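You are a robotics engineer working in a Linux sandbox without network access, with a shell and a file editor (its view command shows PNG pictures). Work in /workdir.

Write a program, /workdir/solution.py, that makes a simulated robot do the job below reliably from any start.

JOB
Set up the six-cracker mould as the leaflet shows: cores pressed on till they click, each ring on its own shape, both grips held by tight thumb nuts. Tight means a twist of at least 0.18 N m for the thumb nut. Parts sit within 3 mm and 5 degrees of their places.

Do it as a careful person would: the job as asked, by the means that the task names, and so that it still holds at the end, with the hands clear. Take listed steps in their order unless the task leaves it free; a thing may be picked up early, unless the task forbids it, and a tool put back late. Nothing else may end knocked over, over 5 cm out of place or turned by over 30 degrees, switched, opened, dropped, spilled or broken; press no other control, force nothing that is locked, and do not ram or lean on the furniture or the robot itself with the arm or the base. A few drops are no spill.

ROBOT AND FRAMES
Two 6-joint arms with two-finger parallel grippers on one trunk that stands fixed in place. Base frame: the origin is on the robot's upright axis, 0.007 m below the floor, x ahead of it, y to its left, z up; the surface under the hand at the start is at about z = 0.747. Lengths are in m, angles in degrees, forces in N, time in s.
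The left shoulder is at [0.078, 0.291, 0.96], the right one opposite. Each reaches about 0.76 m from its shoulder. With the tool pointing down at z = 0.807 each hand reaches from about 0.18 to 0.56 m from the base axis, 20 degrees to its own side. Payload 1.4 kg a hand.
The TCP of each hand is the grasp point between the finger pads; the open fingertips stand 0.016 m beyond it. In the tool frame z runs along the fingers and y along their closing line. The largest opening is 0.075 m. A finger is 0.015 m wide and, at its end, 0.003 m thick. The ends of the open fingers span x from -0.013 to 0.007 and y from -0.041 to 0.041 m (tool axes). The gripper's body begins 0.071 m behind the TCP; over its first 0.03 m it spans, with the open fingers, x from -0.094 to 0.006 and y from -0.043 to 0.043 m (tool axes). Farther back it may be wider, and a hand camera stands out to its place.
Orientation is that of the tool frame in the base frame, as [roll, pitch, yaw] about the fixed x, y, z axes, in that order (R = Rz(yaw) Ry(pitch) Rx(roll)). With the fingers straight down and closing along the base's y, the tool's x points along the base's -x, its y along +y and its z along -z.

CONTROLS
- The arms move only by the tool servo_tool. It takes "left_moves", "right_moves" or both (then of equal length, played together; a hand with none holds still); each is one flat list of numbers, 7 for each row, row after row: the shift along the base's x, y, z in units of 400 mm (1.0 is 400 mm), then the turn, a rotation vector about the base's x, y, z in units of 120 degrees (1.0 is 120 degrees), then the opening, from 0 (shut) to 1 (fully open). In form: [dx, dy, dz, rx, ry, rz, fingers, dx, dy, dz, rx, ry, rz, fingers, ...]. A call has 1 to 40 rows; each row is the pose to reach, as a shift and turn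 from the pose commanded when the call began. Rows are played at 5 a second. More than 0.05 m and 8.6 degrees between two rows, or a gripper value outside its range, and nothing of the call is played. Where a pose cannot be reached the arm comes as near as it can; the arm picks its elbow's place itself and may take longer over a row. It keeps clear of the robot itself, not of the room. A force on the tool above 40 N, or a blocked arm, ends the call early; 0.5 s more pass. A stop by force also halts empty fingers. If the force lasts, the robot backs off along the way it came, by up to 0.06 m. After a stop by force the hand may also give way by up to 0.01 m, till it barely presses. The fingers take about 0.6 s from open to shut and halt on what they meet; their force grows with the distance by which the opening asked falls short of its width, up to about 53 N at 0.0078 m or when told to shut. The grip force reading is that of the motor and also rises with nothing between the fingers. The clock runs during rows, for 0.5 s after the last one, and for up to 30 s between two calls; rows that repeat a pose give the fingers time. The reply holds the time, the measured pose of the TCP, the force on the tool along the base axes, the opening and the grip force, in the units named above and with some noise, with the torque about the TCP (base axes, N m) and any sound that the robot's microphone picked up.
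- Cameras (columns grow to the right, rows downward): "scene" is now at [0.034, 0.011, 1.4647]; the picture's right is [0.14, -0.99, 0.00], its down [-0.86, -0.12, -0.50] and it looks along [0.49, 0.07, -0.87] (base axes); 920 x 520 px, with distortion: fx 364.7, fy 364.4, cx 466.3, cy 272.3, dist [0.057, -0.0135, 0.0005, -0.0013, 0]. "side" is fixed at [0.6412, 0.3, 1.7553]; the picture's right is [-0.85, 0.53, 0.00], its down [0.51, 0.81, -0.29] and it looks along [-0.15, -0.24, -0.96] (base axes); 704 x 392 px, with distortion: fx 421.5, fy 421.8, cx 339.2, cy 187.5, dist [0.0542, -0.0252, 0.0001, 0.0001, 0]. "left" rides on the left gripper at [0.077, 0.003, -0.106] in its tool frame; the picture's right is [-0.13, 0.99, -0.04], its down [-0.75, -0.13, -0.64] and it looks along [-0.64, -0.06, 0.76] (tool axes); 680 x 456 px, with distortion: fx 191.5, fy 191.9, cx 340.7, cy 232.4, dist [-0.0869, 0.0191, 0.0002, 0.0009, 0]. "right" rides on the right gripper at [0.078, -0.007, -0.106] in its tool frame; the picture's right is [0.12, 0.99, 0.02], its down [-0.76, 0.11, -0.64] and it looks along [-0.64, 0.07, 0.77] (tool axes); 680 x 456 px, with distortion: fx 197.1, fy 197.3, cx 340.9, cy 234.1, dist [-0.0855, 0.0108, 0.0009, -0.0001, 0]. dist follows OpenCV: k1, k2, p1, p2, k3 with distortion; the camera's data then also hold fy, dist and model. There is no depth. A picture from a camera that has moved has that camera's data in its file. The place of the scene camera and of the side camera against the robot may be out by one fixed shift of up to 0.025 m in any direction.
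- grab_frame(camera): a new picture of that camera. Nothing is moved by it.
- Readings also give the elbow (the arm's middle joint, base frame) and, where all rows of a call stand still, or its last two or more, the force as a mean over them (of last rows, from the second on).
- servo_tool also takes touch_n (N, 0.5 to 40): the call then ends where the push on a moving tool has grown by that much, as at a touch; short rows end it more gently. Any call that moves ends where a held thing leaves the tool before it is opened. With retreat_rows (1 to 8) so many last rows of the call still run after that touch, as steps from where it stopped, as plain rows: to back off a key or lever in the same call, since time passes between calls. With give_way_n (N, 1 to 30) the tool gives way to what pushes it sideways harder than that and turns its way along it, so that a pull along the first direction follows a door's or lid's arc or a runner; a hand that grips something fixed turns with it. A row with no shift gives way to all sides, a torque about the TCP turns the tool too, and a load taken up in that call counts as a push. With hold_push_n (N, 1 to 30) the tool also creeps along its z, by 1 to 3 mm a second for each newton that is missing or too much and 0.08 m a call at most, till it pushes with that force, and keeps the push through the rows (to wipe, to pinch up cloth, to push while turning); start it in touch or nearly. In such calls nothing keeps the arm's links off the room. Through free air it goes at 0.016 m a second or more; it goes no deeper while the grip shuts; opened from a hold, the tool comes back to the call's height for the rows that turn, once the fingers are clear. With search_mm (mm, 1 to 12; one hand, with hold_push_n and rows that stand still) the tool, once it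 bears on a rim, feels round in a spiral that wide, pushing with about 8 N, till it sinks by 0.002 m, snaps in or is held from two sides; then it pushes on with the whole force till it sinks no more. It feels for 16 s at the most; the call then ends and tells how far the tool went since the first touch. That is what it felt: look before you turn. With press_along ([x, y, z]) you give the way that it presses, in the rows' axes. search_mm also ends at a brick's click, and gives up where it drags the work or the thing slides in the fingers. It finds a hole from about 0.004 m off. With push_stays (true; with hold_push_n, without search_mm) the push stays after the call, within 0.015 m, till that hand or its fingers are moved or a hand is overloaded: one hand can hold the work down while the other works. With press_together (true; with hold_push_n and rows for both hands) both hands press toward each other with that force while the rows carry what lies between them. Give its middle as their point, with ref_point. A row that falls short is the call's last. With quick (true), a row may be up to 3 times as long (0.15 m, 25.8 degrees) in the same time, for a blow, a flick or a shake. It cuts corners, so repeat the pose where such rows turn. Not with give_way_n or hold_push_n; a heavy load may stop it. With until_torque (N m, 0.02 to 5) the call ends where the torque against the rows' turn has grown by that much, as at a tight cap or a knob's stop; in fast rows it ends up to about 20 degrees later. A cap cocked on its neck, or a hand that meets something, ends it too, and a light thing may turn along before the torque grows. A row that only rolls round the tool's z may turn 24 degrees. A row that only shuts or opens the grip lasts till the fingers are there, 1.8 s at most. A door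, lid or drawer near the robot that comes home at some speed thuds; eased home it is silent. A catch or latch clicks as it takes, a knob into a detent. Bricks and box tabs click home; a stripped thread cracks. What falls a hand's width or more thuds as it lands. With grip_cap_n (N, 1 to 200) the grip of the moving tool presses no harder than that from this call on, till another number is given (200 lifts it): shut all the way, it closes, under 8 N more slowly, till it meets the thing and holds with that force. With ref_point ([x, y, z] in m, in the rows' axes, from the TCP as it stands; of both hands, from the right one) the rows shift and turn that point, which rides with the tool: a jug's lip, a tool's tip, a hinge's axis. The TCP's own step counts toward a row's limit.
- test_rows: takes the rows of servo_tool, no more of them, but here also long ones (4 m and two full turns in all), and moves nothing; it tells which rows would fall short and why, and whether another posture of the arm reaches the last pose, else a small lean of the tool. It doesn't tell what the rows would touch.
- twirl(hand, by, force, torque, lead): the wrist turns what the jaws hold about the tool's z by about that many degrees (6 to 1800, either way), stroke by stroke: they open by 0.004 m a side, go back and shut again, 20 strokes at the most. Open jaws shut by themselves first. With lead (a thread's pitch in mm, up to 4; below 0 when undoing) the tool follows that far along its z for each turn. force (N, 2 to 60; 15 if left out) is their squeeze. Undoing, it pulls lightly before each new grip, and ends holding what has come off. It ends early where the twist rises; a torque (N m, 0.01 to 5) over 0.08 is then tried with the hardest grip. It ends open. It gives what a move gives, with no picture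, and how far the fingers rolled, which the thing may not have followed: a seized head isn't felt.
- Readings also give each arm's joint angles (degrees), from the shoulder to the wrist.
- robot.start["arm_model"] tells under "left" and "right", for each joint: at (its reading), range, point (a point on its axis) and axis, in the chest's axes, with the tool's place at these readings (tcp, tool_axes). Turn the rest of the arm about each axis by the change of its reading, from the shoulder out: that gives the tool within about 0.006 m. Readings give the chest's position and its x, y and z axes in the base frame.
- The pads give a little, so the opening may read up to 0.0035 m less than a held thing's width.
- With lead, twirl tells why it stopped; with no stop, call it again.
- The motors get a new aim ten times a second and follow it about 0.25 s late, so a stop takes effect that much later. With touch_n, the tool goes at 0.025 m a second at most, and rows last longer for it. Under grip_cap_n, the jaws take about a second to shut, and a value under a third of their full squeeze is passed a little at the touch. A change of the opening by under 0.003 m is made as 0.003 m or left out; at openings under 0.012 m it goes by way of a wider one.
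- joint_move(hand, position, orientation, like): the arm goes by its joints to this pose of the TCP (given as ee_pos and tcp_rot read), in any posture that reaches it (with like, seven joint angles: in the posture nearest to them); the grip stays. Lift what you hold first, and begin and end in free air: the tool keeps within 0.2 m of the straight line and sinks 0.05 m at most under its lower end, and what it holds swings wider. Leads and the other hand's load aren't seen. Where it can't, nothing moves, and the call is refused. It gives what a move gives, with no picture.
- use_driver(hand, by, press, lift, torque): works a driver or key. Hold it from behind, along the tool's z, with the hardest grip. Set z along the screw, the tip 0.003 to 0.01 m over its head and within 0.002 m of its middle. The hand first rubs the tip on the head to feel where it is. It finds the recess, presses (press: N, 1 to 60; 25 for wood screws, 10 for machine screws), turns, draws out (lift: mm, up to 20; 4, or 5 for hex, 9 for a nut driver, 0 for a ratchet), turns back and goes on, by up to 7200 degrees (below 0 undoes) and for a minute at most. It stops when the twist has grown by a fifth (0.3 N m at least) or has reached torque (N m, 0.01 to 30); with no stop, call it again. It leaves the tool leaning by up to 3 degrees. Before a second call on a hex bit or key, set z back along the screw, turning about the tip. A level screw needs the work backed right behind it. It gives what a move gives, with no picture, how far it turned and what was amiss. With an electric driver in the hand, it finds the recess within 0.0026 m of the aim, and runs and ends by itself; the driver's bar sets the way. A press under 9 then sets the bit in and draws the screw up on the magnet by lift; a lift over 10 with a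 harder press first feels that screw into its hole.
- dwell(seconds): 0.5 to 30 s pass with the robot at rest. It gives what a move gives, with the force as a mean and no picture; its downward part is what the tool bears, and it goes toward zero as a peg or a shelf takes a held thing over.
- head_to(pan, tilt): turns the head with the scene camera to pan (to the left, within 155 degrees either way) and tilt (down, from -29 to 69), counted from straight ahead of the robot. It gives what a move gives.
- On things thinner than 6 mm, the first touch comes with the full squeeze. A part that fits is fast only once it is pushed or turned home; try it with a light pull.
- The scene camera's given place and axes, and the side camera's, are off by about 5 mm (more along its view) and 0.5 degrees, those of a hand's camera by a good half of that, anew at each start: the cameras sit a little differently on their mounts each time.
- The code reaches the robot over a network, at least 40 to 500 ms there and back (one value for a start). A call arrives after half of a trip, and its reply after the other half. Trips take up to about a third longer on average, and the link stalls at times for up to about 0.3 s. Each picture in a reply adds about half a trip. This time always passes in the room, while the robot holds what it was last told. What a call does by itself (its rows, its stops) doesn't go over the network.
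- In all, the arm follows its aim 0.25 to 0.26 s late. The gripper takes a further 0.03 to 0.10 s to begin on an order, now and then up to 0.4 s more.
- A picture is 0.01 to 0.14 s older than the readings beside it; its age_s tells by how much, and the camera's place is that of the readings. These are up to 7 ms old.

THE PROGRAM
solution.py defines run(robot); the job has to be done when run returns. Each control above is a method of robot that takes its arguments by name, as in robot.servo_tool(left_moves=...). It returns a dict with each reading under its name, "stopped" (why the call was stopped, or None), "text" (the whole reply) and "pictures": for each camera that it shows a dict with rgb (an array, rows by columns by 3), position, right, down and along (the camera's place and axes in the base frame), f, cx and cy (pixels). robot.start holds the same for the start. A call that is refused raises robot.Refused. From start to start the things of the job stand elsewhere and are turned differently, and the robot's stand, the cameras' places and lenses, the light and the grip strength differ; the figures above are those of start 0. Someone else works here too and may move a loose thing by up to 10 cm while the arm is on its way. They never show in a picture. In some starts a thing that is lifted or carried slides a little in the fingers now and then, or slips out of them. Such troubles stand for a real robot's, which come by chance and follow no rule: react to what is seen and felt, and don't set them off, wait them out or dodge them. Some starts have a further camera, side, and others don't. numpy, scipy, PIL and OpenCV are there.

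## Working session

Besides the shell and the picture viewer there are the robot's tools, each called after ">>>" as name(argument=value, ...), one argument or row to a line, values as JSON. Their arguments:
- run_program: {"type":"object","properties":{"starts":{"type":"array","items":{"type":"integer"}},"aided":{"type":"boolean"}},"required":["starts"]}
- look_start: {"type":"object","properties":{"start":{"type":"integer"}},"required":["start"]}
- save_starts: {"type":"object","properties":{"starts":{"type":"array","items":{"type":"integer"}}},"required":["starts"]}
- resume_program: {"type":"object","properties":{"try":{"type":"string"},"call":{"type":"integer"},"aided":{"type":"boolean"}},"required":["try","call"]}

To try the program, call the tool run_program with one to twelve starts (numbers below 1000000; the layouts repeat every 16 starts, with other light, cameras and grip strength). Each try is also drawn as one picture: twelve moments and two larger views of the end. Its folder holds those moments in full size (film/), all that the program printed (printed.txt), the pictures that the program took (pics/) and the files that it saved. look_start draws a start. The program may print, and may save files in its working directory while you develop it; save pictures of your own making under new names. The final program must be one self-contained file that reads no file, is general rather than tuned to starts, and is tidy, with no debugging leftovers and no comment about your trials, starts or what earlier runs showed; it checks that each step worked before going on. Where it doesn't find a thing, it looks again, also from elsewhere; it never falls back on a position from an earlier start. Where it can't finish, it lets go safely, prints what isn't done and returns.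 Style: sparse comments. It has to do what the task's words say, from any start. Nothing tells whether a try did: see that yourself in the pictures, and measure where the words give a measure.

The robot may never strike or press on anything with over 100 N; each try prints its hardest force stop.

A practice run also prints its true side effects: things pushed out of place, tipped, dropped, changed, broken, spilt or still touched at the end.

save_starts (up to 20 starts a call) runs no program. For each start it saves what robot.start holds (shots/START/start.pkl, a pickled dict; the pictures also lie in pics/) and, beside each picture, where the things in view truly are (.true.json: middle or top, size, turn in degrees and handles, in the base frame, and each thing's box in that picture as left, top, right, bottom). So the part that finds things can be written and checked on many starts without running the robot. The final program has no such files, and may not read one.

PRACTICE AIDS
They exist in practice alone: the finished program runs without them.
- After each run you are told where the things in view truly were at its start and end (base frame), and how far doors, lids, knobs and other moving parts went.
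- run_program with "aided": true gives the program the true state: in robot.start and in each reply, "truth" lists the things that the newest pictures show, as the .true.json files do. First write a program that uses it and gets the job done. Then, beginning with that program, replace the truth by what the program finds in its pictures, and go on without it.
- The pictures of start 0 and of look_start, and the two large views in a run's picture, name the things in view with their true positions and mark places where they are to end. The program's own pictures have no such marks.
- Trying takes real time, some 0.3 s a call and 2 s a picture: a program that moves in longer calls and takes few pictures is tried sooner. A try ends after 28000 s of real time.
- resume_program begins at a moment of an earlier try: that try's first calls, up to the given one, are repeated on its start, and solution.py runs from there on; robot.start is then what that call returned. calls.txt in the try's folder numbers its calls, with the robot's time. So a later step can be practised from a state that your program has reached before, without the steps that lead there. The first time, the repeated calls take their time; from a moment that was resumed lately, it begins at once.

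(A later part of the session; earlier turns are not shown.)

```bash
cd /workdir && cat dev/src/a_geometry.py dev/src/b_vision.py dev/src/c_parts.py
```

```text
"""Sets up the six-cracker mould: cores, rings, grips and thumb nuts, in the leaflet's order."""
import contextlib
import functools
import itertools
from collections import namedtuple

import cv2
import numpy as np
from scipy.linalg import block_diag
from scipy.ndimage import gaussian_filter1d
from scipy.optimize import least_squares
from scipy.spatial import ConvexHull
from scipy.spatial.transform import Rotation

rad, deg, norm = np.radians, np.degrees, np.linalg.norm
UP = np.array([0.0, 0.0, 1.0])


class Trouble(Exception):
    """A step did not work; it may be tried again."""


# ---------------------------------------------------------------- poses

def rot_about(axis, a):
    R, i, j = np.zeros(np.shape(a) + (3, 3)), (axis + 1) % 3, (axis + 2) % 3
    c, s = np.cos(a), np.sin(a)
    R[..., axis, axis], R[..., i, i], R[..., j, j], R[..., j, i], R[..., i, j] = 1, c, c, s, -s
    return R


rot_x, rot_y, rot_z = (functools.partial(rot_about, axis) for axis in range(3))


def rot(vector):
    return cv2.Rodrigues(np.array(vector, float))[0]


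def rotvec(R):
    return Rotation.from_matrix(R).as_rotvec()


def pose(p=(0, 0, 0), R=np.eye(3)):
    T = np.zeros(np.broadcast_shapes(np.shape(p)[:-1], R.shape[:-2]) + (4, 4))
    T[..., :3, :3], T[..., :3, 3], T[..., 3, 3] = R, p, 1
    return T


def inv(T):
    return pose(-T[:3, :3].T @ T[:3, 3], T[:3, :3].T)


def apply(T, X):
    return np.asarray(X, float) @ np.swapaxes(T[..., :3, :3], -1, -2) + (T[:3, 3] if T.ndim == 2 else T[..., None, :3, 3])


def shifted(T, d):
    return pose(T[..., :3, 3] + d, T[..., :3, :3])


def wrap(a, period=2 * np.pi):
    return (a + period / 2) % period - period / 2


def heading(a):
    return rot_z(a)[..., 0]


def mesh(*axes):
    return [values.ravel() for values in np.meshgrid(*axes)]


def angle_of(v):
    return np.arctan2(v[1], v[0])


def yaw_of(T):
    return angle_of(T[:, 0])


def tilt_of(T):
    return np.arccos(np.clip(T[2, 2], -1, 1))


PINCH = np.array([0.001, 0, 0.008])


def hand_pose(point, azimuth, lean, roll=0.0):
    """The hand that pinches at a point: fingers leaning towards the azimuth, camera behind them. Takes arrays."""
    angles = np.stack(np.broadcast_arrays(azimuth, np.pi - lean, roll), -1)
    R = Rotation.from_euler("ZYZ", angles.reshape(-1, 3)).as_matrix().reshape(angles.shape + (3,))
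    return pose(point - R @ PINCH, R)


def azimuth_of(T):
    return angle_of(T[:, 1]) - np.pi / 2


# ---------------------------------------------------------------- arm kinematics

JOINT_MIN = rad([-120, -45, 24, -87, -87, -117])
JOINT_MAX = rad([120, 115, 160, 87, 87, 117])
UPPER_ARM, FOREARM, WRIST = 0.264, np.array([-0.06, 0, 0.245]), 0.074
TOOL = np.array([0.044, 0, 0.1663])


TRUNK_CORNER = np.array([0.135, 0.402, 0.834])


def arm_root(side):
    return np.array([0.06, -0.3 * side, 0.96])


def chain(side, q):
    """Tool pose, and the axis and a point of each joint, for one or many postures."""
    q = np.moveaxis(q, -1, 0)
    R = rot_z(side * q[0])
    points = [arm_root(side)]
    axes = [side * UP] + [R[..., 1]] * 3
    for link, angle in (([0.02, 0, 0], q[1]), ([0, 0, UPPER_ARM], q[2]), (FOREARM, q[3])):
        points.append(points[-1] + R @ link)
        R = R @ rot_y(angle)
    points += [points[-1] + WRIST * R[..., 2]] * 2
    axes.append(side * R[..., 0])
    R = R @ rot_x(side * q[4])
    axes.append(side * R[..., 2])
    R = R @ rot_z(side * q[5])
    return pose(points[-1] + R @ TOOL, R), axes, points


def forward(side, q):
    return chain(side, q)[0]


def jacobian(side, q, point):
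    _, axes, points = chain(side, q)
    return np.hstack([np.cross(axes, point - points), axes]).T


def body_clearance(side, q, opening):
    """How much nearer the robot would let the hand, taken as a few balls, come to its trunk or its shoulder."""
    balls = np.array([(x, s * y, z, r) for s in (-1, 1) for x, y, z, r in (
        (0.084, 0.007, -0.137, 0.024), (-0.008, 0.004 + opening / 2, -0.027, 0.036), (-0.071, 0, -0.08, 0.046), (-0.011, 0.029, -0.088, 0.033))])
    X = apply(forward(side, q), balls[:, :3])
    trunk, off = np.maximum(abs(X) - TRUNK_CORNER - [0.017, 0.02, 0.037], 0), X - arm_root(side)
    shoulder = np.hypot(np.maximum(norm(off[..., :2], axis=-1) - 0.049, 0), np.maximum(off[..., 2] - 0.063, 0))
    return (np.minimum(norm(trunk, axis=-1), shoulder) - balls[:, 3]).min(-1)


def inverse(side, T):
    """Elbow-up joint angles for one or many tool poses; NaN where a pose is too far."""
    x, y, z = np.moveaxis(T[..., :3, 3] - T[..., :3, :3] @ TOOL - arm_root(side), -1, 0)
    base = np.arctan2(y, x)
    c, s = np.cos(base)[..., None], np.sin(base)[..., None]
    ahead, across = c * T[..., 0, :3] + s * T[..., 1, :3], c * T[..., 1, :3] - s * T[..., 0, :3]
    pitch = np.arctan2(ahead[..., 2], T[..., 2, 2]) % (2 * np.pi)
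    r, z = np.hypot(x, y) - 0.02 - WRIST * np.sin(pitch), z - WRIST * np.cos(pitch)
    fore = norm(FOREARM)
    c = (r * r + z * z - UPPER_ARM ** 2 - fore ** 2) / (2 * UPPER_ARM * fore)
    bend = np.arccos(np.where(abs(c) <= 1, c, np.nan))
    shoulder = np.arctan2(r, z) - np.arctan2(fore * np.sin(bend), UPPER_ARM + fore * c)
    elbow = bend + np.arctan2(-FOREARM[0], FOREARM[2])
    return np.stack([side * base, shoulder, elbow, pitch - shoulder - elbow, -side * np.arcsin(np.clip(across[..., 2], -1, 1)),
                     side * np.arctan2(across[..., 0], across[..., 1])], -1)


# ---------------------------------------------------------------- shapes

class Prism:
    """Upright prism over a convex outline. It is hollow if it has a wall, and its top edge may be bevelled."""

    def __init__(self, colour, sides, width, low, high, wall=0.0, length=None, centre=(0, 0), turn=0.0, bevel=0.0):
        self.colour, self.low, self.high, self.wall = colour, low, high, wall
        angles = turn + 2 * np.pi * np.arange(sides) / sides
        self.normals = n = np.c_[np.cos(angles), np.sin(angles), np.zeros(sides)]
        half = np.full(sides, width / 2)
        half[1::2] = (length or width) / 2
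        self.offsets = half + n[:, :2] @ centre
        self.centre = np.array([*centre, (low + high) / 2])
        profile = [(0, low), (0, high - bevel)] + [(bevel, high)] * bool(bevel) + [(wall, high), (wall, low)] * bool(wall)
        self.rims = [self.corners(self.offsets - inset) + z * UP for inset, z in profile]
        self.faces = [-UP, n] + [n + UP] * bool(bevel) + [UP] + [-n, -UP] * bool(wall)
        self.points = np.vstack([self.rims[0], self.rims[0] + (high - low) * UP])
        self.radius = norm(self.points - self.centre, axis=1).max()

    def filled(self, d=(0, 0, 0)):
        return Prism(self.colour, len(self.normals), 2 * self.offsets[0], self.low + d[2], self.high + d[2], 0.0,
                     2 * self.offsets[1], d[:2], angle_of(self.normals[0]))

    def corners(self, offsets):
        a, b = np.roll(self.normals, 1, 0), self.normals
        da, db = np.roll(offsets, 1), offsets
        det = a[:, 0] * b[:, 1] - a[:, 1] * b[:, 0]
        return np.c_[(da * b[:, 1] - db * a[:, 1]) / det, (db * a[:, 0] - da * b[:, 0]) / det, 0 * det]

    def silhouette(self, eye, step):
        """Points along the outline seen from eye, and the outward direction across the line of sight."""
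        foot, n = self.rims[0], self.normals
        facing = n @ eye > self.offsets
        edge = (facing != np.roll(facing, 1)) & (self.high > self.low)
        starts, ends, outs = [foot[edge]], [self.rims[1][edge]], [(n + np.roll(n, 1, 0))[edge]]
        for rim, face, next_face in zip(self.rims, self.faces, self.faces[1:]):
            edge = ((eye - rim) * face).sum(1) * ((eye - rim) * next_face).sum(1) < 0
            starts.append(rim[edge])
            ends.append(np.roll(rim, -1, 0)[edge])
            outs.append((face + next_face)[edge])
        starts, runs, outs = np.vstack(starts), np.vstack(ends) - np.vstack(starts), np.vstack(outs)
        lengths = norm(np.cross(runs, starts - eye), axis=1) / norm(starts - eye, axis=1) + 1e-9
        total = np.cumsum(lengths)
        s = np.arange(step / 2, total[-1], step)
        i = np.searchsorted(total, s)
        X = starts[i] + runs[i] * (1 - (total[i] - s) / lengths[i])[:, None]
        out = np.cross(runs[i], X - eye)
        return X, out * (np.sign((out * outs[i]).sum(1)) / norm(out, axis=1))[:, None]

    def hit(self, eye, X):
        """Where the rays from eye through X first meet the prism: 1 at X, infinite for a miss."""
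        def span(normals, offsets):
            rate = (X - eye) @ normals.T + 1e-15
            t = (offsets - normals @ eye) / rate
            return np.where(rate < 0, t, -np.inf).max(1), np.where(rate > 0, t, np.inf).min(1)

        first, last = span(np.vstack([self.normals, UP, -UP]), np.r_[self.offsets, self.high, -self.low])
        if self.wall:
            enter, leave = span(self.normals, self.offsets - self.wall)
            first = np.where((enter < first) & (first < leave), leave, first)
        return np.where((first <= last) & (first > 0), first, np.inf)


# ---------------------------------------------------------------- pictures

# Each colour is a stretch in (red against green, yellow against blue), as logarithms.
COLOURS = {
    "white": [(0.0, 0.0), (0.02, 0.06)],
    "board": [(0.22, 0.45), (0.28, 0.62)],
    "table": [(-0.30, -0.25), (-0.35, -0.60)],
    "green": [(-0.35, 0.25), (-0.55, 0.65)],
    "pink": [(0.45, -0.05), (1.00, -0.10)],
    "yellow": [(0.12, 1.00), (0.30, 1.50)],
    "brown": [(0.62, 0.45), (0.85, 0.75)],
}
GROUNDS = ("white", "board", "table")
CHROMA_STEP, CHROMA_BINS = 0.025, 160
GAMMA = 1.3
SWELL = 4.0


def chroma(rgb, white):
    L = np.log(rgb / white + 8)
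    return np.stack([L[..., 0] - L[..., 1], (L[..., 0] + L[..., 1]) / 2 - L[..., 2]], -1)


class Palette:
    """What the colours of the job look like to one camera."""

    def __init__(self):
        self.white = np.ones(3, np.float32)
        self.colours = {name: np.array(ends) for name, ends in COLOURS.items()}
        self.update()

    def update(self):
        axis = (np.arange(CHROMA_BINS) - CHROMA_BINS / 2 + 0.5) * CHROMA_STEP
        grid = np.stack(np.meshgrid(axis, axis, indexing="ij"), -1)
        far = {}
        for name, shades in self.colours.items():
            for a, b in zip(shades, shades[1:]):
                t = np.clip((grid - a) @ (b - a) / ((b - a) @ (b - a) + 1e-9), 0, 1)
                far[name] = np.minimum(far.get(name, np.inf), norm((grid - a - t[..., None] * (b - a)) * [1.4, 1], axis=-1))
        self.tables = {}
        for name, own in far.items():
            other = np.min([d * (1 if n in GROUNDS else 2) for n, d in far.items() if n != name], 0)
            self.tables[name] = np.clip(0.5 + 1.2 * (other - own) / (other + own + 1e-6), 0, 1).astype(np.float32).ravel()
        # White in the shade takes on much of the colour round it.
        tinge = np.max([grid @ c.mean(0) / norm(c.mean(0)) ** 2 for name, c in self.colours.items() if name != "white"], 0)
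        self.tables["white"] = np.clip(1.3 - 1.2 * tinge, 0, 1).astype(np.float32).ravel()


class View:
    """A picture and the pose of its camera. Pixels that the robot itself hides are blind."""

    def __init__(self, picture, T, palette):
        self.rgb = np.asarray(picture["rgb"], np.float32)
        self.T, self.palette = T, palette
        self.focal = np.array([picture["f"], picture.get("fy", picture["f"])])
        self.middle = np.array([picture["cx"], picture["cy"]])
        self.dist = np.array(picture.get("dist", np.zeros(5)), float)
        self.blind = np.zeros(self.rgb.shape[:2], np.float32)
        self.maps, self.bins = {}, None

    @property
    def eye(self):
        return self.T[:3, 3]

    def project(self, X):
        c = (X - self.eye) @ self.T[:3, :3]
        depth = np.maximum(c[..., 2], 1e-4)
        x, y = c[..., 0] / depth, c[..., 1] / depth
        k1, k2, p1, p2, k3 = self.dist
        r = np.minimum(x * x + y * y, 6.0)
        g = 1 + r * (k1 + r * (k2 + r * k3))
        u = np.stack([x * g + 2 * p1 * x * y + p2 * (r + 2 * x * x), y * g + 2 * p2 * x * y + p1 * (r + 2 * y * y)], -1)
        return np.where((r < 6)[..., None], u, 9 * u / norm(u + 1e-9, axis=-1, keepdims=True)) * self.focal + self.middle

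    def on_level(self, pixels, z):
        """The points at height z that these pixels show."""
        u = (np.array(pixels, float).reshape(-1, 1, 2) - self.middle) / self.focal
        rays = np.c_[cv2.undistortPoints(u, np.eye(3), self.dist)[:, 0], np.ones(len(u))] @ self.T[:3, :3].T
        return self.eye + rays * ((z - self.eye[2]) / np.minimum(rays[:, 2], -0.02))[:, None]

    def pixel_size(self, point):
        return norm(point - self.eye) / self.focal[0]

    def sample(self, image, pixels, outside=0.0):
        grid = pixels.astype(np.float32).reshape(-1, pixels.shape[-2], 2)
        if not grid.size:
            return np.zeros(pixels.shape[:-1] + image.shape[2:], np.float32)
        values = cv2.remap(image, grid, None, cv2.INTER_LINEAR, borderValue=outside)
        return values.reshape(pixels.shape[:-1] + image.shape[2:])

    def sees(self, pixels):
        return self.sample(self.blind, pixels, 1.0) < 0.01

    def likeness(self, colour):
        """For each pixel, from 0 to 1, how much it has that colour."""
        if self.bins is None:
            cell = np.clip(chroma(self.rgb, self.palette.white) / CHROMA_STEP + CHROMA_BINS / 2, 0, CHROMA_BINS - 1)
            self.bins = cell[..., 0].astype(int) * CHROMA_BINS + cell[..., 1].astype(int)
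        if colour not in self.maps:
            self.maps[colour] = self.palette.tables[colour][self.bins]
            if colour == "white":
                self.maps[colour] *= np.clip(self.rgb[..., 1] / 20 - 1, 0, 1)
        return self.maps[colour]

    def repaint(self):
        self.maps, self.bins = {}, None

    def mask(self, X, margin):
        """The pixels that a convex body ahead of the camera covers."""
        hull = cv2.convexHull(self.project(X).round().astype(np.int32))
        image = cv2.fillConvexPoly(np.zeros(self.blind.shape, np.uint8), hull, 1)
        return cv2.polylines(image, [hull], True, 1, 2 * margin) > 0

    def cover(self, X, margin):
        """The same for a body that may reach behind the camera."""
        def ahead(points):
            local = (points - self.eye) @ self.T[:3, :3]
            return points[2.3 * local[:, 2] > norm(local[:, :2], axis=1)]

        if len(ahead(X)) < len(X):
            X = ahead(np.linspace(X[:, None], X[None], 9).reshape(-1, 3))
        return self.mask(X, margin) if len(X) >= 3 else np.zeros(self.blind.shape, bool)

    def hide(self, X, margin):
        self.blind[self.cover(X, margin)] = 1

    def blobs(self, colour, least):
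        count, _, stats, centres = cv2.connectedComponentsWithStats(
            ((self.likeness(colour) > 0.5) & (self.blind == 0)).astype(np.uint8))
        keep = [i for i in range(1, count) if stats[i, cv2.CC_STAT_AREA] >= least]
< truncated lines 360-397 >
...)
        like = view.likeness(colour)
        total += ((view.sample(like, inner) - view.sample(like, outer)) * visible).sum(1)
        seen += visible.sum(1)
    return total / np.maximum(seen, 0.5 * len(X) + 1), seen / (len(X) + 1e-9)


def disc(radius, step, heights=(0,)):
    axis = np.arange(-np.ceil(radius / step), np.ceil(radius / step) + 1) * step
    return np.array([(x, y, z) for x in axis for y in axis for z in heights if np.hypot(x, y) <= radius + step / 2])


def search(views, shape, poses, radius, others=()):
    """These poses, each at its best shift of up to radius, the best first."""
    size = views[0].pixel_size(poses[0][:3, 3])
    step = max(1.5 * size, radius / 10)
    shifts = disc(radius, step, (0, -0.002, 0.002, -0.004, 0.004) if len(views) > 1 else (0,))
    found = []
    for T in poses:
        scores = np.mean([contrast(v, outline(v, shape, T, others, 4), T, shifts, max(1.5, 0.8 * step / size))[0] for v in views], 0)
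        found.append((scores.max(), shifted(T, shifts[scores.argmax()])))
    return sorted(found, key=lambda f: -f[0])


def find_edges(view, edge, T, reach):
    """Looks for the true edge across each point of an outline, up to reach pixels away."""
    X, out, colours = edge
    at = view.project(apply(T, X))
    along = view.project(apply(T, X + 0.1 * np.cross(out, (X - apply(inv(T), view.eye))) / norm(T[:3, 3] - view.eye))) - at
    across = np.c_[along[:, 1], -along[:, 0]] / (norm(along, axis=1, keepdims=True) + 1e-12)
    across *= np.sign(((view.project(apply(T, X + out)) - at) * across).sum(1))[:, None]
    steps = np.arange(-reach - 5, reach + 5.1, 0.5)
    lines = at[:, None] + steps[:, None] * across[:, None]
    like = np.zeros(lines.shape[:2])
    for colour in set(colours):
        like[colours == colour] = view.sample(view.likeness(colour), lines[colours == colour])
    sums = np.cumsum(like, 1)
    middle = np.arange(10, len(steps) - 10)
    drop = (sums[:, middle - 1] - sums[:, middle - 6] - sums[:, middle + 5] + sums[:, middle]) / 5
    best = (drop * (1 - 0.3 * (steps[middle] / reach) ** 2)).argmax(1)
    rows = np.arange(len(X))
    near = middle[best][:, None] + np.arange(-10, 11)
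    window = lines[rows[:, None], near]
    rgb = view.sample(view.rgb, window) ** GAMMA * 255 ** (1 - GAMMA)

    # The edge is placed by the part of the inner colour that shading of the outer one cannot produce.
    inner, outer = rgb[:, 4:7].mean(1), rgb[:, -6:-2].mean(1) + 1
    shade = outer / norm(outer, axis=1, keepdims=True)
    brighter = ((inner - outer) * shade).sum(1, keepdims=True) * shade
    hue = inner - outer - brighter
    signal = hue + brighter / (1 + (norm(hue, axis=1, keepdims=True) / 6) ** 4)
    slope = -gaussian_filter1d(np.einsum("nsc,nc->ns", rgb, signal), 1.6, order=1, mode="nearest")
    peak = slope[:, 6:-6].argmax(1) + 6
    before, top, after = (slope[rows, peak + i] for i in (-1, 0, 1))
    where = steps[near[rows, peak]] + 0.25 * (after - before) / np.maximum(2 * top - before - after, 1e-6)
    good = (drop[rows, best] > 0.35) & view.sees(window[:, 6:-6]).all(1) & (top >= np.maximum(before, after))
    return X[good], (at + where[:, None] * across)[good], across[good]


def twisted(T, d):
    return pose(T[:3, 3] + d[:3], rot(d[3:]) @ T[:3, :3])


def difference(A, B):
    return np.r_[A[:3, 3] - B[:3, 3], rotvec(A[:3, :3] @ B[:3, :3].T)]


class Fit:
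    """Pose of a shape fitted to the edges in some views, held near T by sigma (shifts, then turns, in these axes).

    Blur and shade move all edges in or out alike; that swell is fitted too, so that it does not pass for distance."""

    def __init__(self, views, shape, T, sigma, others=(), reaches=(5, 3, 2), axes=np.eye(3)):
        scaled = np.kron(np.eye(2), axes) / sigma
        prior, stiffness, swell = T, block_diag(scaled @ scaled.T, SWELL), 0.0
        for reach in reaches:
            edges = [outline(view, shape, T, others) for view in views]
            marks = [find_edges(view, edge, T, reach) for view, edge in zip(views, edges)]

            def misses(P):
                return swell + np.concatenate([((v.project(apply(P, X)) - at) * n).sum(1) for v, (X, at, n) in zip(views, marks)])

            for _ in range(3):
                miss = misses(T)
                J = np.stack([(misses(twisted(T, 1e-5 * d)) - miss) / 1e-5 for d in np.eye(6)] + [np.ones(len(miss))], 1)
                weight = 1 / (1 + (miss / (0.25 * reach)) ** 2) / (0.5 * reach) ** 2
                normal = J.T @ (J * weight[:, None])
                step = -np.linalg.solve(normal + stiffness, J.T @ (weight * miss) + stiffness @ np.r_[difference(T, prior), swell])
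                T, swell = twisted(T, step[:6]), swell + step[6]
        self.T, self.information = T, normal[:6, :6]
        self.swell = swell  # dev
        self.count = int((abs(miss) < 0.8).sum())
        self.share = self.count / (sum(len(edge[0]) for edge in edges) + 1e-9)
        scores, seen = np.array([contrast(v, edge, T) for v, edge in zip(views, edges)])[..., 0].T
        self.found = self.share / (seen.mean() + 1e-9)
        self.merit = min((scores.mean() + self.share / max(seen.mean(), 0.5)) / 2, 0.15 + scores[seen > 0.4].min(initial=1))


# ---------------------------------------------------------------- the parts, at their nominal size

PAD_PLACES = [("green", 0.040, 0.078), ("pink", 0.040, 0.0), ("yellow", 0.040, -0.078),
              ("yellow", -0.040, 0.078), ("pink", -0.040, 0.0), ("green", -0.040, -0.078)]
SIDES = {"green": 4, "pink": 6, "yellow": 32}
PAD_WIDTH = {"green": 0.0408, "pink": 0.0429, "yellow": 0.0444}
PAD_TURN = {"green": 0.0, "pink": np.pi / 6, "yellow": 0.0}
RING_WIDTH = {"green": 0.052, "pink": 0.054, "yellow": 0.0566}
PLATE_TOP, PLATE_FOOT, PIN_TOP, STUD_TOP, STUD_Y, DOWEL_X = -0.007, -0.022, 0.012, 0.025, 0.146, 0.045
BOARD_THICKNESS, NUT_TRAVEL = 0.009, 0.005
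FIRM_TWIST = 0.28  # beyond the joints' friction: well over the 0.18 N m asked for
COUNTS = {"grip": 2, "green": 2, "pink": 2, "yellow": 2, "nut": 2, "core": 6}
SYMMETRY = {"grip": 180, "green": 90, "pink": 60}


def part_shape(kind, k):
    """A loose part about its middle, as it stands in the mould. A core's hole is at its lower end."""
    if kind == "core":
        return [Prism("white", 24, k * 0.018, k * -0.013, k * 0.013, bevel=k * 0.0022)]
    if kind == "nut":
        return [Prism("yellow", 24, k * 0.026, k * -0.003, k * 0.0075, bevel=k * 0.0025)]
    if kind == "grip":
        return [Prism("brown", 4, k * 0.130, k * -0.010, k * 0.010, length=k * 0.036)]
    return [Prism(kind, SIDES[kind], k * RING_WIDTH[kind], k * -0.010, k * 0.010, k * 0.0027, turn=PAD_TURN[kind])]


def plate_shape(k):
    return [Prism("white", 4, k * 0.17, k * PLATE_FOOT, k * PLATE_TOP, length=k * 0.32)]


def pad_tops(k):
    """The coloured tops, in the plate's frame: origin between them, x away from the robot."""
    return [Prism(c, SIDES[c], k * PAD_WIDTH[c], 0, 0, centre=(k * x, k * y), turn=PAD_TURN[c]) for c, x, y in PAD_PLACES]


def plate_fittings(k):
    """What stands on the plate: pads, pins, dowels and studs."""
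    posts = [(x, y, PIN_TOP) for _, x, y in PAD_PLACES]
    posts += [(x, y, PIN_TOP if x else STUD_TOP) for x in (-DOWEL_X, 0, DOWEL_X) for y in (-STUD_Y, STUD_Y)]
    return pad_tops(k) + [Prism("white", 8, k * 0.006, 0, k * top, centre=(k * x, k * y)) for x, y, top in posts]


class Part:
    """A part to be put in. It is inspected once it is known which way up it lies, and verified once a hand has seen it."""

    def __init__(self, kind, k, T, failures=0):
        self.kind, self.shape, self.T = kind, part_shape(kind, k), T
        self.body = self.shape[0]
        self.half_height = k * 0.0075 if kind == "nut" else self.body.high
        self.half_width = self.body.offsets.min()
        self.bulk = self.body.points * [1, 1, 0] + np.sign(self.body.points) * self.half_height * UP
        self.pinch = UP * (0.0105 - self.half_height if kind == "nut" else 0.003)
        self.azimuths = rad(np.arange(0, 360, SYMMETRY.get(kind, 15)))
        self.seat, self.inspected, self.verified, self.failures = None, kind != "core", False, failures

    @property
    def middle(self):
        return self.T[:3, 3]

    @property
    def lying(self):
        return abs(self.T[2, 2]) < 0.5

    @property
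    def upright(self):
        return self.T[2, 2] >= 0.5

    @property
    def points(self):
        return apply(self.T, self.bulk)

    def width(self, by_ends=False):
        return 2 * (self.half_height if by_ends else self.half_width)

    def distance(self, point):
        point = apply(inv(self.T), point)
        return max(*(self.body.normals @ point - self.body.offsets), abs(point[2]) - self.half_height)

    def attitudes(self):
        """The ways in which it may rest, as far as is known."""
        if not self.inspected:
            return [np.eye(3)] + [rot_z(a) @ rot_y(np.pi / 2) for a in rad(np.arange(0, 180, 15))]
        if self.kind != "core":
            return [rot_z(a) for a in rad(np.arange(0, SYMMETRY.get(self.kind, 1), 5 if self.kind == "grip" else 10))]
        if self.lying:
            return [rot_z(angle_of(self.T[:, 2]) + a) @ rot_y(np.pi / 2) for a in rad(np.arange(-45, 46, 15))]
        return [rot_x(0 if self.upright else np.pi)]

    def settle(self, level):
        """It has been left on a surface, where it rocks onto its nearest face."""
        if self.lying:
            R, height = rot_z(angle_of(self.T[:, 2])) @ rot_y(np.pi / 2), self.half_width
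        else:
            R, height = rot_z(yaw_of(self.T)), self.half_height
        self.T, self.inspected = pose([*self.middle[:2], level + height], R), self.kind != "core"

    def __str__(self):
        return self.kind + " ring" * (self.kind in SIDES)


class Seat:
    """Where a part goes on the plate. It meets its pin, pad or stud at entry above that, and is clear of all at clear."""

    def __init__(self, kind, k, place, entry, clear):
        self.kind, self.place, self.entry, self.clear = kind, pose(k * np.array(place)), k * entry, k * clear
        self.part, self.done = None, False
        self.small = kind in ("core", "nut")
        self.sunk = 0.55 * self.entry if self.small else 0.0026
        self.tries = np.tile([0, 0, 0, 1, -1, 0, 2, -2, 3, -3], 2 if kind == "nut" else 1) * (0.0007 if kind == "nut" else 0.0012)

    @property
    def finished(self):
        """Whether there is nothing more to do here: the part is home, or it is in and has been tried often enough."""
        return self.done or self.part is not None and self.part.failures > 3

    def vacate(self):
        self.part.seat, self.part, self.done = None, None, False

    def hand_for(self, plate, T, hold):
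        """The hand pose near T at which a part, held so, is in this seat."""
        goal = plate @ self.place
        off = inv(goal) @ T @ hold
        if tilt_of(off) > rad(14):
            raise Trouble(f"a {self.kind} has turned in the fingers")
        turn = np.cross(off[:3, 2], UP) - UP * (wrap(yaw_of(off), rad(SYMMETRY[self.kind])) if self.kind in SYMMETRY else 0)
        R = rot(goal[:3, :3] @ turn) @ T[:3, :3]
        return pose(goal[:3, 3] - R @ hold[:3, 3], R)

    def __str__(self):
        x, y = np.sign(self.place[:2, 3]).astype(int)
        return f"{['', 'far ', 'near '][x]}{['middle', 'left', 'right'][y]} {self.kind}{' ring' * (self.kind in SIDES)}"


def leaflet_steps(k):
    return [[Seat("core", k, (x, y, 0.013), 0.0098, 0.010) for _, x, y in PAD_PLACES],
            [Seat(colour, k, (x, y, 0.003), 0.007, 0.033) for colour, x, y in PAD_PLACES],
            [Seat("grip", k, (0, y, 0.003), 0.031, 0.032) for y in (STUD_Y, -STUD_Y)],
            [Seat("nut", k, (0, y, 0.0258), 0.0064, 0.007) for y in (STUD_Y, -STUD_Y)]]


def darkest_spot(view, T, spots, inner, outer):
    """The spot at which circles of the inner radii are darkest against those of the outer ones, and by what share."""
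    circle = heading(rad(np.arange(0, 360, 20)))
    hole, rim = (np.log(view.sample(view.rgb, view.project(apply(T, spots[:, None] + np.vstack([r * circle for r in radii]))))[..., 1] + 5)
                 for radii in (inner, outer))
    depth = np.minimum(rim, np.percentile(rim, 30, axis=1, keepdims=True)).mean(1) - hole.mean(1)
    return spots[depth.argmax()], 1 - np.exp(-depth.max())


def hole_darkness(view, core):
    """Which end of a core the camera sees, how squarely, and how much darker than its rim the middle of that end is."""
    eye, r = apply(inv(core.T), view.eye), core.half_width
    end = np.sign(eye[2])
    darkness = darkest_spot(view, core.T, disc(0.003, 0.0007, [end * core.half_height]), (0.1 * r, 0.22 * r), (0.65 * r,))[1]
    return end, (abs(eye[2]) - core.half_height) / norm(eye), darkness


def find_bore(view, nut, T):
    """A nut's pose, shifted across the line of sight to where its bore shows."""
    spot, darkness = darkest_spot(view, T, disc(0.006, 0.0005, [nut.half_height]), (0.001, 0.002), (0.0055,))
    spots = apply(T, disc(0.005, 0.0003) + spot)
    light = view.sample(view.rgb, view.project(spots))[:, 1]
    dark, bright = np.percentile(light, (10, 65))
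    sight = np.average(spots, 0, np.clip(0.7 - (light - dark) / (bright - dark + 1), 1e-6, 0.4)) - view.eye
    mouth = apply(T, nut.half_height * UP) - view.eye
    return shifted(T, sight * norm(mouth) / norm(sight) - mouth), darkness


def find_plate(view, z, k, slack, others=()):
    """Pose of the plate from any two of its pads, or None. slack: how wrong the camera's pose may be, about 0.1 to 1."""
    shape, spots = pad_tops(k), {}
    for colour in SIDES:
        centres, areas = view.blobs(colour, 25)
        places = view.on_level(centres, z) if len(centres) else np.zeros((0, 3))
        spots[colour] = [p for p, a in zip(places, areas) if 0.1 < a * (view.pixel_size(p) / 0.04) ** 2 < 4]
    guesses = []
    for (c1, *p1), (c2, *p2) in itertools.combinations(PAD_PLACES, 2):
        model = k * np.array([p1 + [0], p2 + [0]])
        for a, b in itertools.product(spots[c1], spots[c2]):
            stretch = norm(b - a) / norm(model[1] - model[0])
            R = rot_z(angle_of(b - a) - angle_of(model[1] - model[0]))
            if abs(stretch - 1) < 0.1 + 0.25 * slack and R[0, 0] > 0:
                origin = (a + b) / 2 - stretch * R @ model.mean(0)
                pads = [(c, origin + stretch * k * R @ [x, y, 0]) for c, x, y in PAD_PLACES]
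                support = sum(max([0] + [1 - norm(p - s) / 0.025 for s in spots[c]]) for c, p in pads)
                guesses.append((support, pose(view.eye + (origin - view.eye) / stretch, R)))
    sigma = [0.05, 0.05, 0.05, 0.08 * slack, 0.08 * slack, 0.2]
    reaches = (10, 7, 5, 3, 2) if slack > 0.5 else (5, 3, 2)
    fits = [Fit([view], shape, T, sigma, others, reaches) for support, T in sorted(guesses, key=lambda g: -g[0])[:3] if support > 2.4]
    best = max(fits, key=lambda f: f.share, default=None)
    return best if best and best.share > 0.35 else None
```

```bash
cd /workdir && sed -n 192,236p dev/src/b_vision.py; cat dev/src/d_arm.py dev/src/e_calib.py
```

```text
    def blobs(self, colour, least):
        count, _, stats, centres = cv2.connectedComponentsWithStats(
            ((self.likeness(colour) > 0.5) & (self.blind == 0)).astype(np.uint8))
        keep = [i for i in range(1, count) if stats[i, cv2.CC_STAT_AREA] >= least]
        return centres[keep], stats[keep, cv2.CC_STAT_AREA]


# ---------------------------------------------------------------- fitting shapes to pictures

def outline(view, shape, T, others=(), gap=2.5):
    """The visible outline of a shape at pose T: points and directions in its own frame, and colours."""
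    eye = apply(inv(T), view.eye)
    parts = []
    for prism in shape:
        size = view.pixel_size(apply(T, prism.centre))
        X, out = prism.silhouette(eye, max(gap * size, min(prism.radius / 12, 0.006)))
        if prism.wall:
            keep = np.isinf(prism.hit(eye, X + 1.5 * size * out))
            X, out = X[keep], out[keep]
        parts.append((X, out * size, np.full(len(X), prism.colour, object), np.full(len(X), id(prism))))
    X, out, colours, owners = (np.concatenate(p) for p in zip(*parts))
    world = apply(T, X - out)
    sight = world - view.eye
    keep = np.ones(len(X), bool)
    for other, place in [(shape, T), *others]:
        local, local_eye = apply(inv(place), world), apply(inv(place), view.eye)
        for prism in other:
            near = norm(np.cross(apply(place, prism.centre) - view.eye, sight), axis=1) < prism.radius * norm(sight, axis=1)
            near &= owners != id(prism)
            if near.any():
                keep[near] &= prism.hit(local_eye, local[near]) > 1
    return X[keep], out[keep], colours[keep]


def contrast(view, edge, T, shifts=np.zeros((1, 3)), depth=1.5):
    """How well an outline parts its colour from the rest, for each shift; and the share that is in view."""
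    X, out, colours = edge
    total, seen = np.zeros(len(shifts)), np.zeros(len(shifts))
    for colour in set(colours):
        own = colours == colour
        inner, outer = (view.project(apply(T, X[own] + s * depth * out[own]) + shifts[:, None]) for s in (-1, 1))
        visible = view.sees(inner) & view.sees(outer)
        like = view.likeness(colour)
        total += ((view.sample(like, inner) - view.sample(like, outer)) * visible).sum(1)
        seen += visible.sum(1)


# ---------------------------------------------------------------- arms

STIFFNESS = np.array([80.0, 80, 80, 10, 10, 10])
FULL_GAP = 0.075
SLIDING_LAG = rad([0.24, 0.8, 0.2, 0.2, 0.38, 0.34])
FINGER = np.array([(0.007, 0, 0.015), (-0.004, 0, 0.015), (0.007, 0.003, 0.015), (0.009, 0.022, -0.057),
                   (0.009, 0.023, -0.072), (0.009, 0, -0.072), (-0.06, 0, -0.07), (-0.06, 0.023, -0.07)])
PALM = np.array(list(itertools.product((0.008, -0.09), (-0.045, 0.045), (-0.068, -0.11))))
WRIST_BLOCK = np.array(list(itertools.product((-0.012, -0.075), (-0.032, 0.032), (-0.10, -0.19))))


def weight_torques(q):
    """Rough torque of gravity on the pitching joints and the wrist."""
    upper, fore, hand = q[1], q[1] + q[2], q[1] + q[2] + q[3]
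    wrist = 1.3 * np.sin(hand) - 0.07 * np.cos(hand)
    elbow = wrist + 4.1 * np.sin(fore - 0.24)
    return np.array([0, elbow + 7 * np.sin(upper), elbow, wrist, 0.5 * np.sin(q[4]) * np.cos(hand), 0])


def camera_pose(picture):
    u, _, v = np.linalg.svd(np.array([picture["right"], picture["down"], picture["along"]], float).T)
    return pose(picture["position"], u @ v)


def servo(paths, may_stop=False, **options):
    """Plays a list of joint aims for each of one or two arms."""
    arms = list(paths)
    paths = {arm: np.clip(paths[arm], JOINT_MIN + 0.005, JOINT_MAX - 0.005) for arm in arms}
    for first in range(0, len(paths[arms[0]]), 40):
        moves = {arm.name + "_moves": arm.rows(paths[arm][first:first + 40]) for arm in arms}
        reply = arms[0].robot.servo_tool(**moves, **options)
        fell_short = "out of reach" in reply["text"]
        for arm in arms:
            arm.aim = np.array(paths[arm][first:first + 40][-1])
            arm.read(reply)
            if reply["stopped"] or fell_short:
                arm.aim, arm.aim_known = arm.q.copy(), False
        if fell_short:
            raise Trouble("a move fell short")
        if reply["stopped"]:
            if not may_stop:
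                raise Trouble(reply["stopped"])
            break
    return reply


class Arm:
    """One arm. Its joints are soft: aim is what they are told, q what the motors read, tool where the hand truly is."""

    def __init__(self, robot, name):
        self.robot, self.name, self.side = robot, name, {"left": -1, "right": 1}[name]
        self.errors, self.lag = np.zeros(30), SLIDING_LAG.copy()
        self.held, self.hold, self.sounds = None, None, []
        self.palette, self.mount = Palette(), None
        self.read(robot.start)
        self.first_q, self.aim, self.aim_known = self.q, self.q.copy(), False
        self.opening = self.width = FULL_GAP

    def read(self, reply):
        def value(key):
            return np.array(reply[f"{self.name}_{key}"], float)

        q = rad(np.delete(value("joint angles"), 2) - [0, 0, 0, 0, 90, 0])
        T = pose(value("ee_pos"), Rotation.from_euler("xyz", value("tcp_rot"), degrees=True).as_matrix())
        weight = np.array([10.0, 10, 10, 1, 1, 1])
        A = np.vstack([jacobian(self.side, q, T[:3, 3]) * weight[:, None], np.eye(6)])
        self.q = q + np.linalg.lstsq(A, np.r_[weight * difference(T, forward(self.side, q)), np.zeros(6)], rcond=None)[0]
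        self.gap, self.twist = float(value("finger_gap")), value("torque")[2]
        self.sounds += [line for line in reply["text"].splitlines() if line.startswith("heard")]
        if self.held:
            self.held.T = self.tool @ self.hold

    @property
    def drive(self):
        return np.clip((self.aim - self.q) / rad(0.1), -1, 1)

    @property
    def camera_mount(self):
        return twisted(self.mount, self.errors[6:12])

    @property
    def root(self):
        return arm_root(self.side) + self.errors[24:27]

    @property
    def footing(self):
        """How the arm as a whole sits off its place on the trunk."""
        return pose(self.root, rot(self.errors[27:])) @ pose(-arm_root(self.side))

    def joint_error(self, q, drive):
        """True angles minus readings: offsets, backlash and bending under the arm's weight."""
        offset, _, backlash, bending, _ = self.errors.reshape(5, 6)
        return offset - backlash * drive + bending * weight_torques(q)

    def true_pose(self, q, drive=0):
        return self.footing @ forward(self.side, q + self.joint_error(q, drive))

    @property
    def tool(self):
        return self.true_pose(self.q, self.drive)

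    def pinch_jacobian(self, q):
        q = q + self.joint_error(q, 0)
        return jacobian(self.side, q, apply(forward(self.side, q), PINCH))[:3]

    def bearing(self, point):
        return angle_of(point[:3] - self.root)

    def distance(self, point):
        return norm((point[:3] - self.root)[:2])

    def spare(self, T, opening=0.0):
        """The angle left to the nearest joint limit at each of these poses; nearness to the robot's body counts likewise."""
        q = inverse(self.side, inv(self.footing) @ T) - self.errors[:6]
        joints = (np.minimum(q - JOINT_MIN, JOINT_MAX - q) * [1, 1, 0.5, 1, 1, 1]).min(-1)
        return np.nan_to_num(np.minimum(joints, 6 * body_clearance(self.side, q, opening)), nan=-1.0)

    def solve(self, T, drive=0):
        if self.spare(T) < rad(-2.5):
            raise Trouble("a pose is out of reach")
        q = inverse(self.side, inv(self.footing) @ T)
        return q - self.joint_error(q, drive)

    def rows(self, path):
        start = forward(self.side, self.aim)
        steps = [difference(forward(self.side, q), start) for q in path]
        return [float(x) for d in steps for x in (*d[:3] / 0.4, *deg(d[3:]) / 120, self.opening / FULL_GAP)]

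    def line(self, start, end, speed=0.2, least=1):
        """Joint aims from start to end, at up to speed metres a second and easing in and out."""
        poses = [forward(self.side, q) for q in np.linspace(start, end, 9)]
        steps = np.array([difference(b, a) for a, b in zip(poses, poses[1:])])
        length = 8 * max(norm(steps[:, :3], axis=1).max(), 0.3 * norm(steps[:, 3:], axis=1).max())
        count = max(int(np.ceil(1.25 * length / (0.2 * speed))), least)
        return [start + (t - 0.25 * np.sin(2 * np.pi * t) / (2 * np.pi)) * (end - start) for t in np.arange(1, count + 1) / count]

    def reset_aim(self):
        """After a stop the aim is unknown; a joint move to where the arm stands sets it anew."""
        if self.aim_known:
            return
        T = forward(self.side, self.q)
        try:
            reply = self.robot.joint_move(hand=self.name, position=T[:3, 3].tolist(),
                                          orientation=Rotation.from_matrix(T[:3, :3]).as_euler("xyz", degrees=True).tolist())
        except self.robot.Refused:
            return
        self.aim, self.aim_known = self.q.copy(), not reply["stopped"]
        self.read(reply)

    def swing(self, *stations):
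        self.reset_aim()
        servo({self: [q for a, b in zip((self.aim,) + stations, stations) for q in self.line(a, b)]})
        self.aim_known &= abs(self.aim - self.q).max() < rad(2.2)
        if not self.aim_known: note('  DESYNC', self.robot.n, deg(self.aim - self.q).round(1))  # dev

    def descent(self, q):
        """A step of the joints that lowers the pinch straight by 3 cm with every joint turning, so that none sticks."""
        J, step, give = self.pinch_jacobian(q), rad([1.0, 2.8, 2.3, 0, 0, 2.0]), np.array([0.01, 1, 1, 100, 100, 0.01])
        return step + give * (J.T @ np.linalg.solve(J * give @ J.T, -0.03 * UP - J @ step))

    def above(self, q, height):
        for _ in range(3):
            q = q - self.descent(q) * height / 0.09
        return q

    def land(self, T, height=0.03, free=False):
        """Comes down to a pose from straight above it, allowing for the joints' friction. free: it meets nothing there."""
        self.reset_aim()
        way = np.clip(self.descent(self.solve(T)) / (2 * self.lag), -1, 1)
        goal = self.solve(T, way)
        path = self.line(self.aim, self.above(goal, height), 0.1, 2)
        path += [self.above(goal, h) + way * self.lag for h in np.linspace(height, 0, int(height / 0.0075 + 1.5))[1:]]
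        servo({self: path})
        if free:
            self.lag = np.clip(self.lag + 0.15 * way * (goal - self.q), 0.4 * SLIDING_LAG, 1.8 * SLIDING_LAG)

    def rise(self, height):
        self.reset_aim()
        way = np.clip(self.descent(self.q) / (2 * self.lag), -1, 1)
        path = [self.above(self.q, h) - way * self.lag for h in np.linspace(0, height, int(height / 0.01 + 2))[1:]]
        servo({self: self.line(self.aim, path[0]) + path[1:]})

    def pushing(self, q, force):
        """The aim at which the arm, held up at q, pushes with this force."""
        return q + force @ self.pinch_jacobian(q) / STIFFNESS

    def bear(self, q, force, speed=0.1, may_stop=False):
        return servo({self: self.line(self.aim, self.pushing(q, -force * UP), speed, 3)}, may_stop)

    def wiggle(self, T, force):
        """Bears down lightly at T while it twists the held part to and fro and pushes it round with growing force."""
        middle, path = (T @ self.hold)[:3, 3], []
        for i, size in enumerate(np.r_[np.linspace(0.2, 1, 26), 0.5, 0]):
            turn = pose(middle, rot_z(rad(3) * np.sin(np.pi * (i + 1) / 2))) @ pose(-middle)
            path.append(self.pushing(self.solve(turn @ T), force * size * heading(0.7 * i) - 2.5 * UP))
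        servo({self: self.line(self.aim, path[0]) + path[1:]})

    def relax(self, opening=None):
        """Takes the load off what the hand touches, and then opens if told to."""
        self.reset_aim()
        servo({self: self.line(self.aim, self.q, 0.1, 2)})
        if opening:
            self.fingers(opening)

    def tracing(self, poses, force=0):
        """Aims that lead the hand through these poses against its friction."""
        qs = np.array([self.solve(T) for T in poses])
        ways = np.clip(np.gradient(qs, axis=0) / rad(0.1), -1, 1)
        path = [self.pushing(q, -force * UP) + way * self.lag for q, way in zip(qs, ways)]
        return self.line(self.aim, path[0]) + path[1:]

    def fingers(self, opening, force=200):
        self.opening = float(np.clip(opening, 0, FULL_GAP))
        servo({self: [self.aim] * 3}, grip_cap_n=force)

    @property
    def gripping(self):
        return self.gap > 0.0004 and abs(self.gap + 0.001 - self.width) < 0.0035

    def clasp(self, width, force=200):
        """Shuts the fingers and tells whether they met something of this width."""
        self.width = width
        self.fingers(0, force)
        return self.gripping

    def shoot(self):
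        picture = self.robot.grab_frame(camera=self.name)["pictures"][self.name]
        if self.mount is None:
            self.mount = inv(forward(self.side, self.q)) @ camera_pose(picture)
        return picture, self.q, self.drive, self.gap

    def view(self, picture, q, drive, gap):
        tool = self.true_pose(q, drive)
        view = View(picture, tool @ self.camera_mount, self.palette)
        view.tool = tool
        for side in (-1, 1):
            view.hide(apply(tool, (FINGER + [0, gap / 2, 0]) * [1, side, 1]), 2)
        for block in (PALM, WRIST_BLOCK):
            view.hide(apply(tool, block), 4)
        return view

    def look(self):
        return self.view(*self.shoot())


# ---------------------------------------------------------------- self-calibration on the plate

FINGER_TIP = np.array([0.0039, 0.0011, 0.0147])
# An arm's errors, six each: joint offsets, the camera's mount, backlash, bending and the arm's footing.
ARM_MEAN = rad(np.r_[np.zeros(12), 0.09, 0, 0, 0, 0.04, 0, 0, 0, 0, 0.26, 0, 0, np.zeros(6)])
ARM_SIGMA = np.r_[rad([0.7, 0.4, 0.4, 3, 3, 3]), [0.003] * 3, rad([0.35] * 3), rad([0.1, 0.02, 0.02, 0.05, 0.1, 0.1]),
                  rad([0.001, 0.02, 0.05, 0.1, 0.15, 0.001]), [0.015] * 3, rad([0.4, 0.4, 0.001])]


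def finger_tips(gap):
    return (FINGER_TIP + [0, gap / 2, 0]) * [[1, -1, 1], [1, 1, 1]]


def find_finger_tips(views, gap):
    """Pixels of the two open finger tips: they are what stays dark in all the views."""
    view, found = views[0], []
    for tip, root in zip(finger_tips(gap), finger_tips(gap + 0.008) - [0.004, 0, 0.033]):
        a, b = view.project(apply(view.tool, [tip, root]))
        unit = (a - b) / norm(a - b) * view.focal[0] / 200
        along, across = np.arange(-22, 16, 0.2), np.arange(-20, 20, 0.2)
        grid = a + along[:, None, None] * unit + across[:, None] * [-unit[1], unit[0]]
        patch = np.percentile([v.sample(v.rgb, grid)[..., 1] for v in views], 70, axis=0)
        dark = patch < (np.percentile(patch[:40], 15) + np.median(patch[-50:])) / 2
        labels = cv2.connectedComponents(dark.astype(np.uint8))[1]
        finger = labels == np.bincount(labels[0], dark[0], 2).argmax()
        end = np.nonzero(finger.any(1))[0].max()
        if not 15 <= end < len(along) - 5:
            return None
        found.append(grid[end, int(round(np.nonzero(finger[end - 15:end + 1])[1].mean()))])
    return np.array(found)


class Sighting:
    """The plate as a hand's camera saw it, and the joint readings at that time."""

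    def __init__(self, arm, shot, view, fit):
        self.arm, self.q, self.drive = arm, shot[1], shot[2]
        self.seen = inv(view.T) @ fit.T
        axes = np.kron(np.eye(2), view.T[:3, :3])
        lever = np.eye(6)
        lever[:3, 3:] = -np.cross(np.eye(3), self.seen[:3, 3])
        spread = np.linalg.inv(6 * axes.T @ fit.information @ axes + 1e-3 * np.eye(6))
        self.weight = np.linalg.inv(np.linalg.cholesky(spread + lever @ np.diag([5e-4] * 3 + [2e-3] * 3) ** 2 @ lever.T))

    def miss(self, plate, k):
        camera = self.arm.true_pose(self.q, self.drive) @ self.arm.camera_mount
        return self.weight @ difference(inv(camera) @ plate, pose(k * self.seen[:3, 3], self.seen[:3, :3]))


def calibrate(sightings, tips, plate):
    """Fits the errors of the arms and their cameras; returns the plate's pose and the scale of the parts."""
    arms = list({s.arm: None for s in sightings})

    def misses(x, arm):
        arm.errors = x[5:].reshape(len(arms), -1)[arms.index(arm)]
        rows = [s.miss(pose(x[:3], rot_z(x[3])), x[4]) for s in sightings if s.arm is arm]
        rows.append((arm.true_pose(arm.first_q) - forward(arm.side, arm.first_q))[:3, 3] / 0.003)
        if arm in tips:
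            lens, gap, pixels = tips[arm]
            rows.append((lens.project(apply(lens.T @ inv(arm.camera_mount), finger_tips(gap))) - pixels).ravel() / 0.5)
        return np.concatenate(rows)

    x = np.r_[plate[:3, 3], yaw_of(plate), 1.0, np.tile(ARM_MEAN, len(arms))]
    mean, stiffness = x.copy(), np.diag(np.r_[[0.1] * 5, np.tile(ARM_SIGMA, len(arms))] ** -2.0)
    for softness in (1000, 30, 8, 3, 3, 3):
        A, b = stiffness.copy(), stiffness @ (x - mean)
        for i, arm in enumerate(arms):
            own = np.r_[:5, 5 + i * len(ARM_SIGMA) + np.arange(len(ARM_SIGMA))]
            miss = misses(x, arm)
            J = np.stack([misses(x + 1e-6 * d, arm) - miss for d in np.eye(len(x))[own]], 1) / 1e-6
            weight = 1 / (1 + (miss / softness) ** 2)
            A[np.ix_(own, own)] += J.T @ (J * weight[:, None])
            b[own] += J.T @ (weight * miss)
        x = x - np.linalg.solve(A, b)
    if max(np.median(abs(misses(x, arm))) for arm in arms) > 2:
        raise Trouble("the hands' cameras disagree with the joints")
    return pose(x[:3], rot_z(x[3])), x[4]
```

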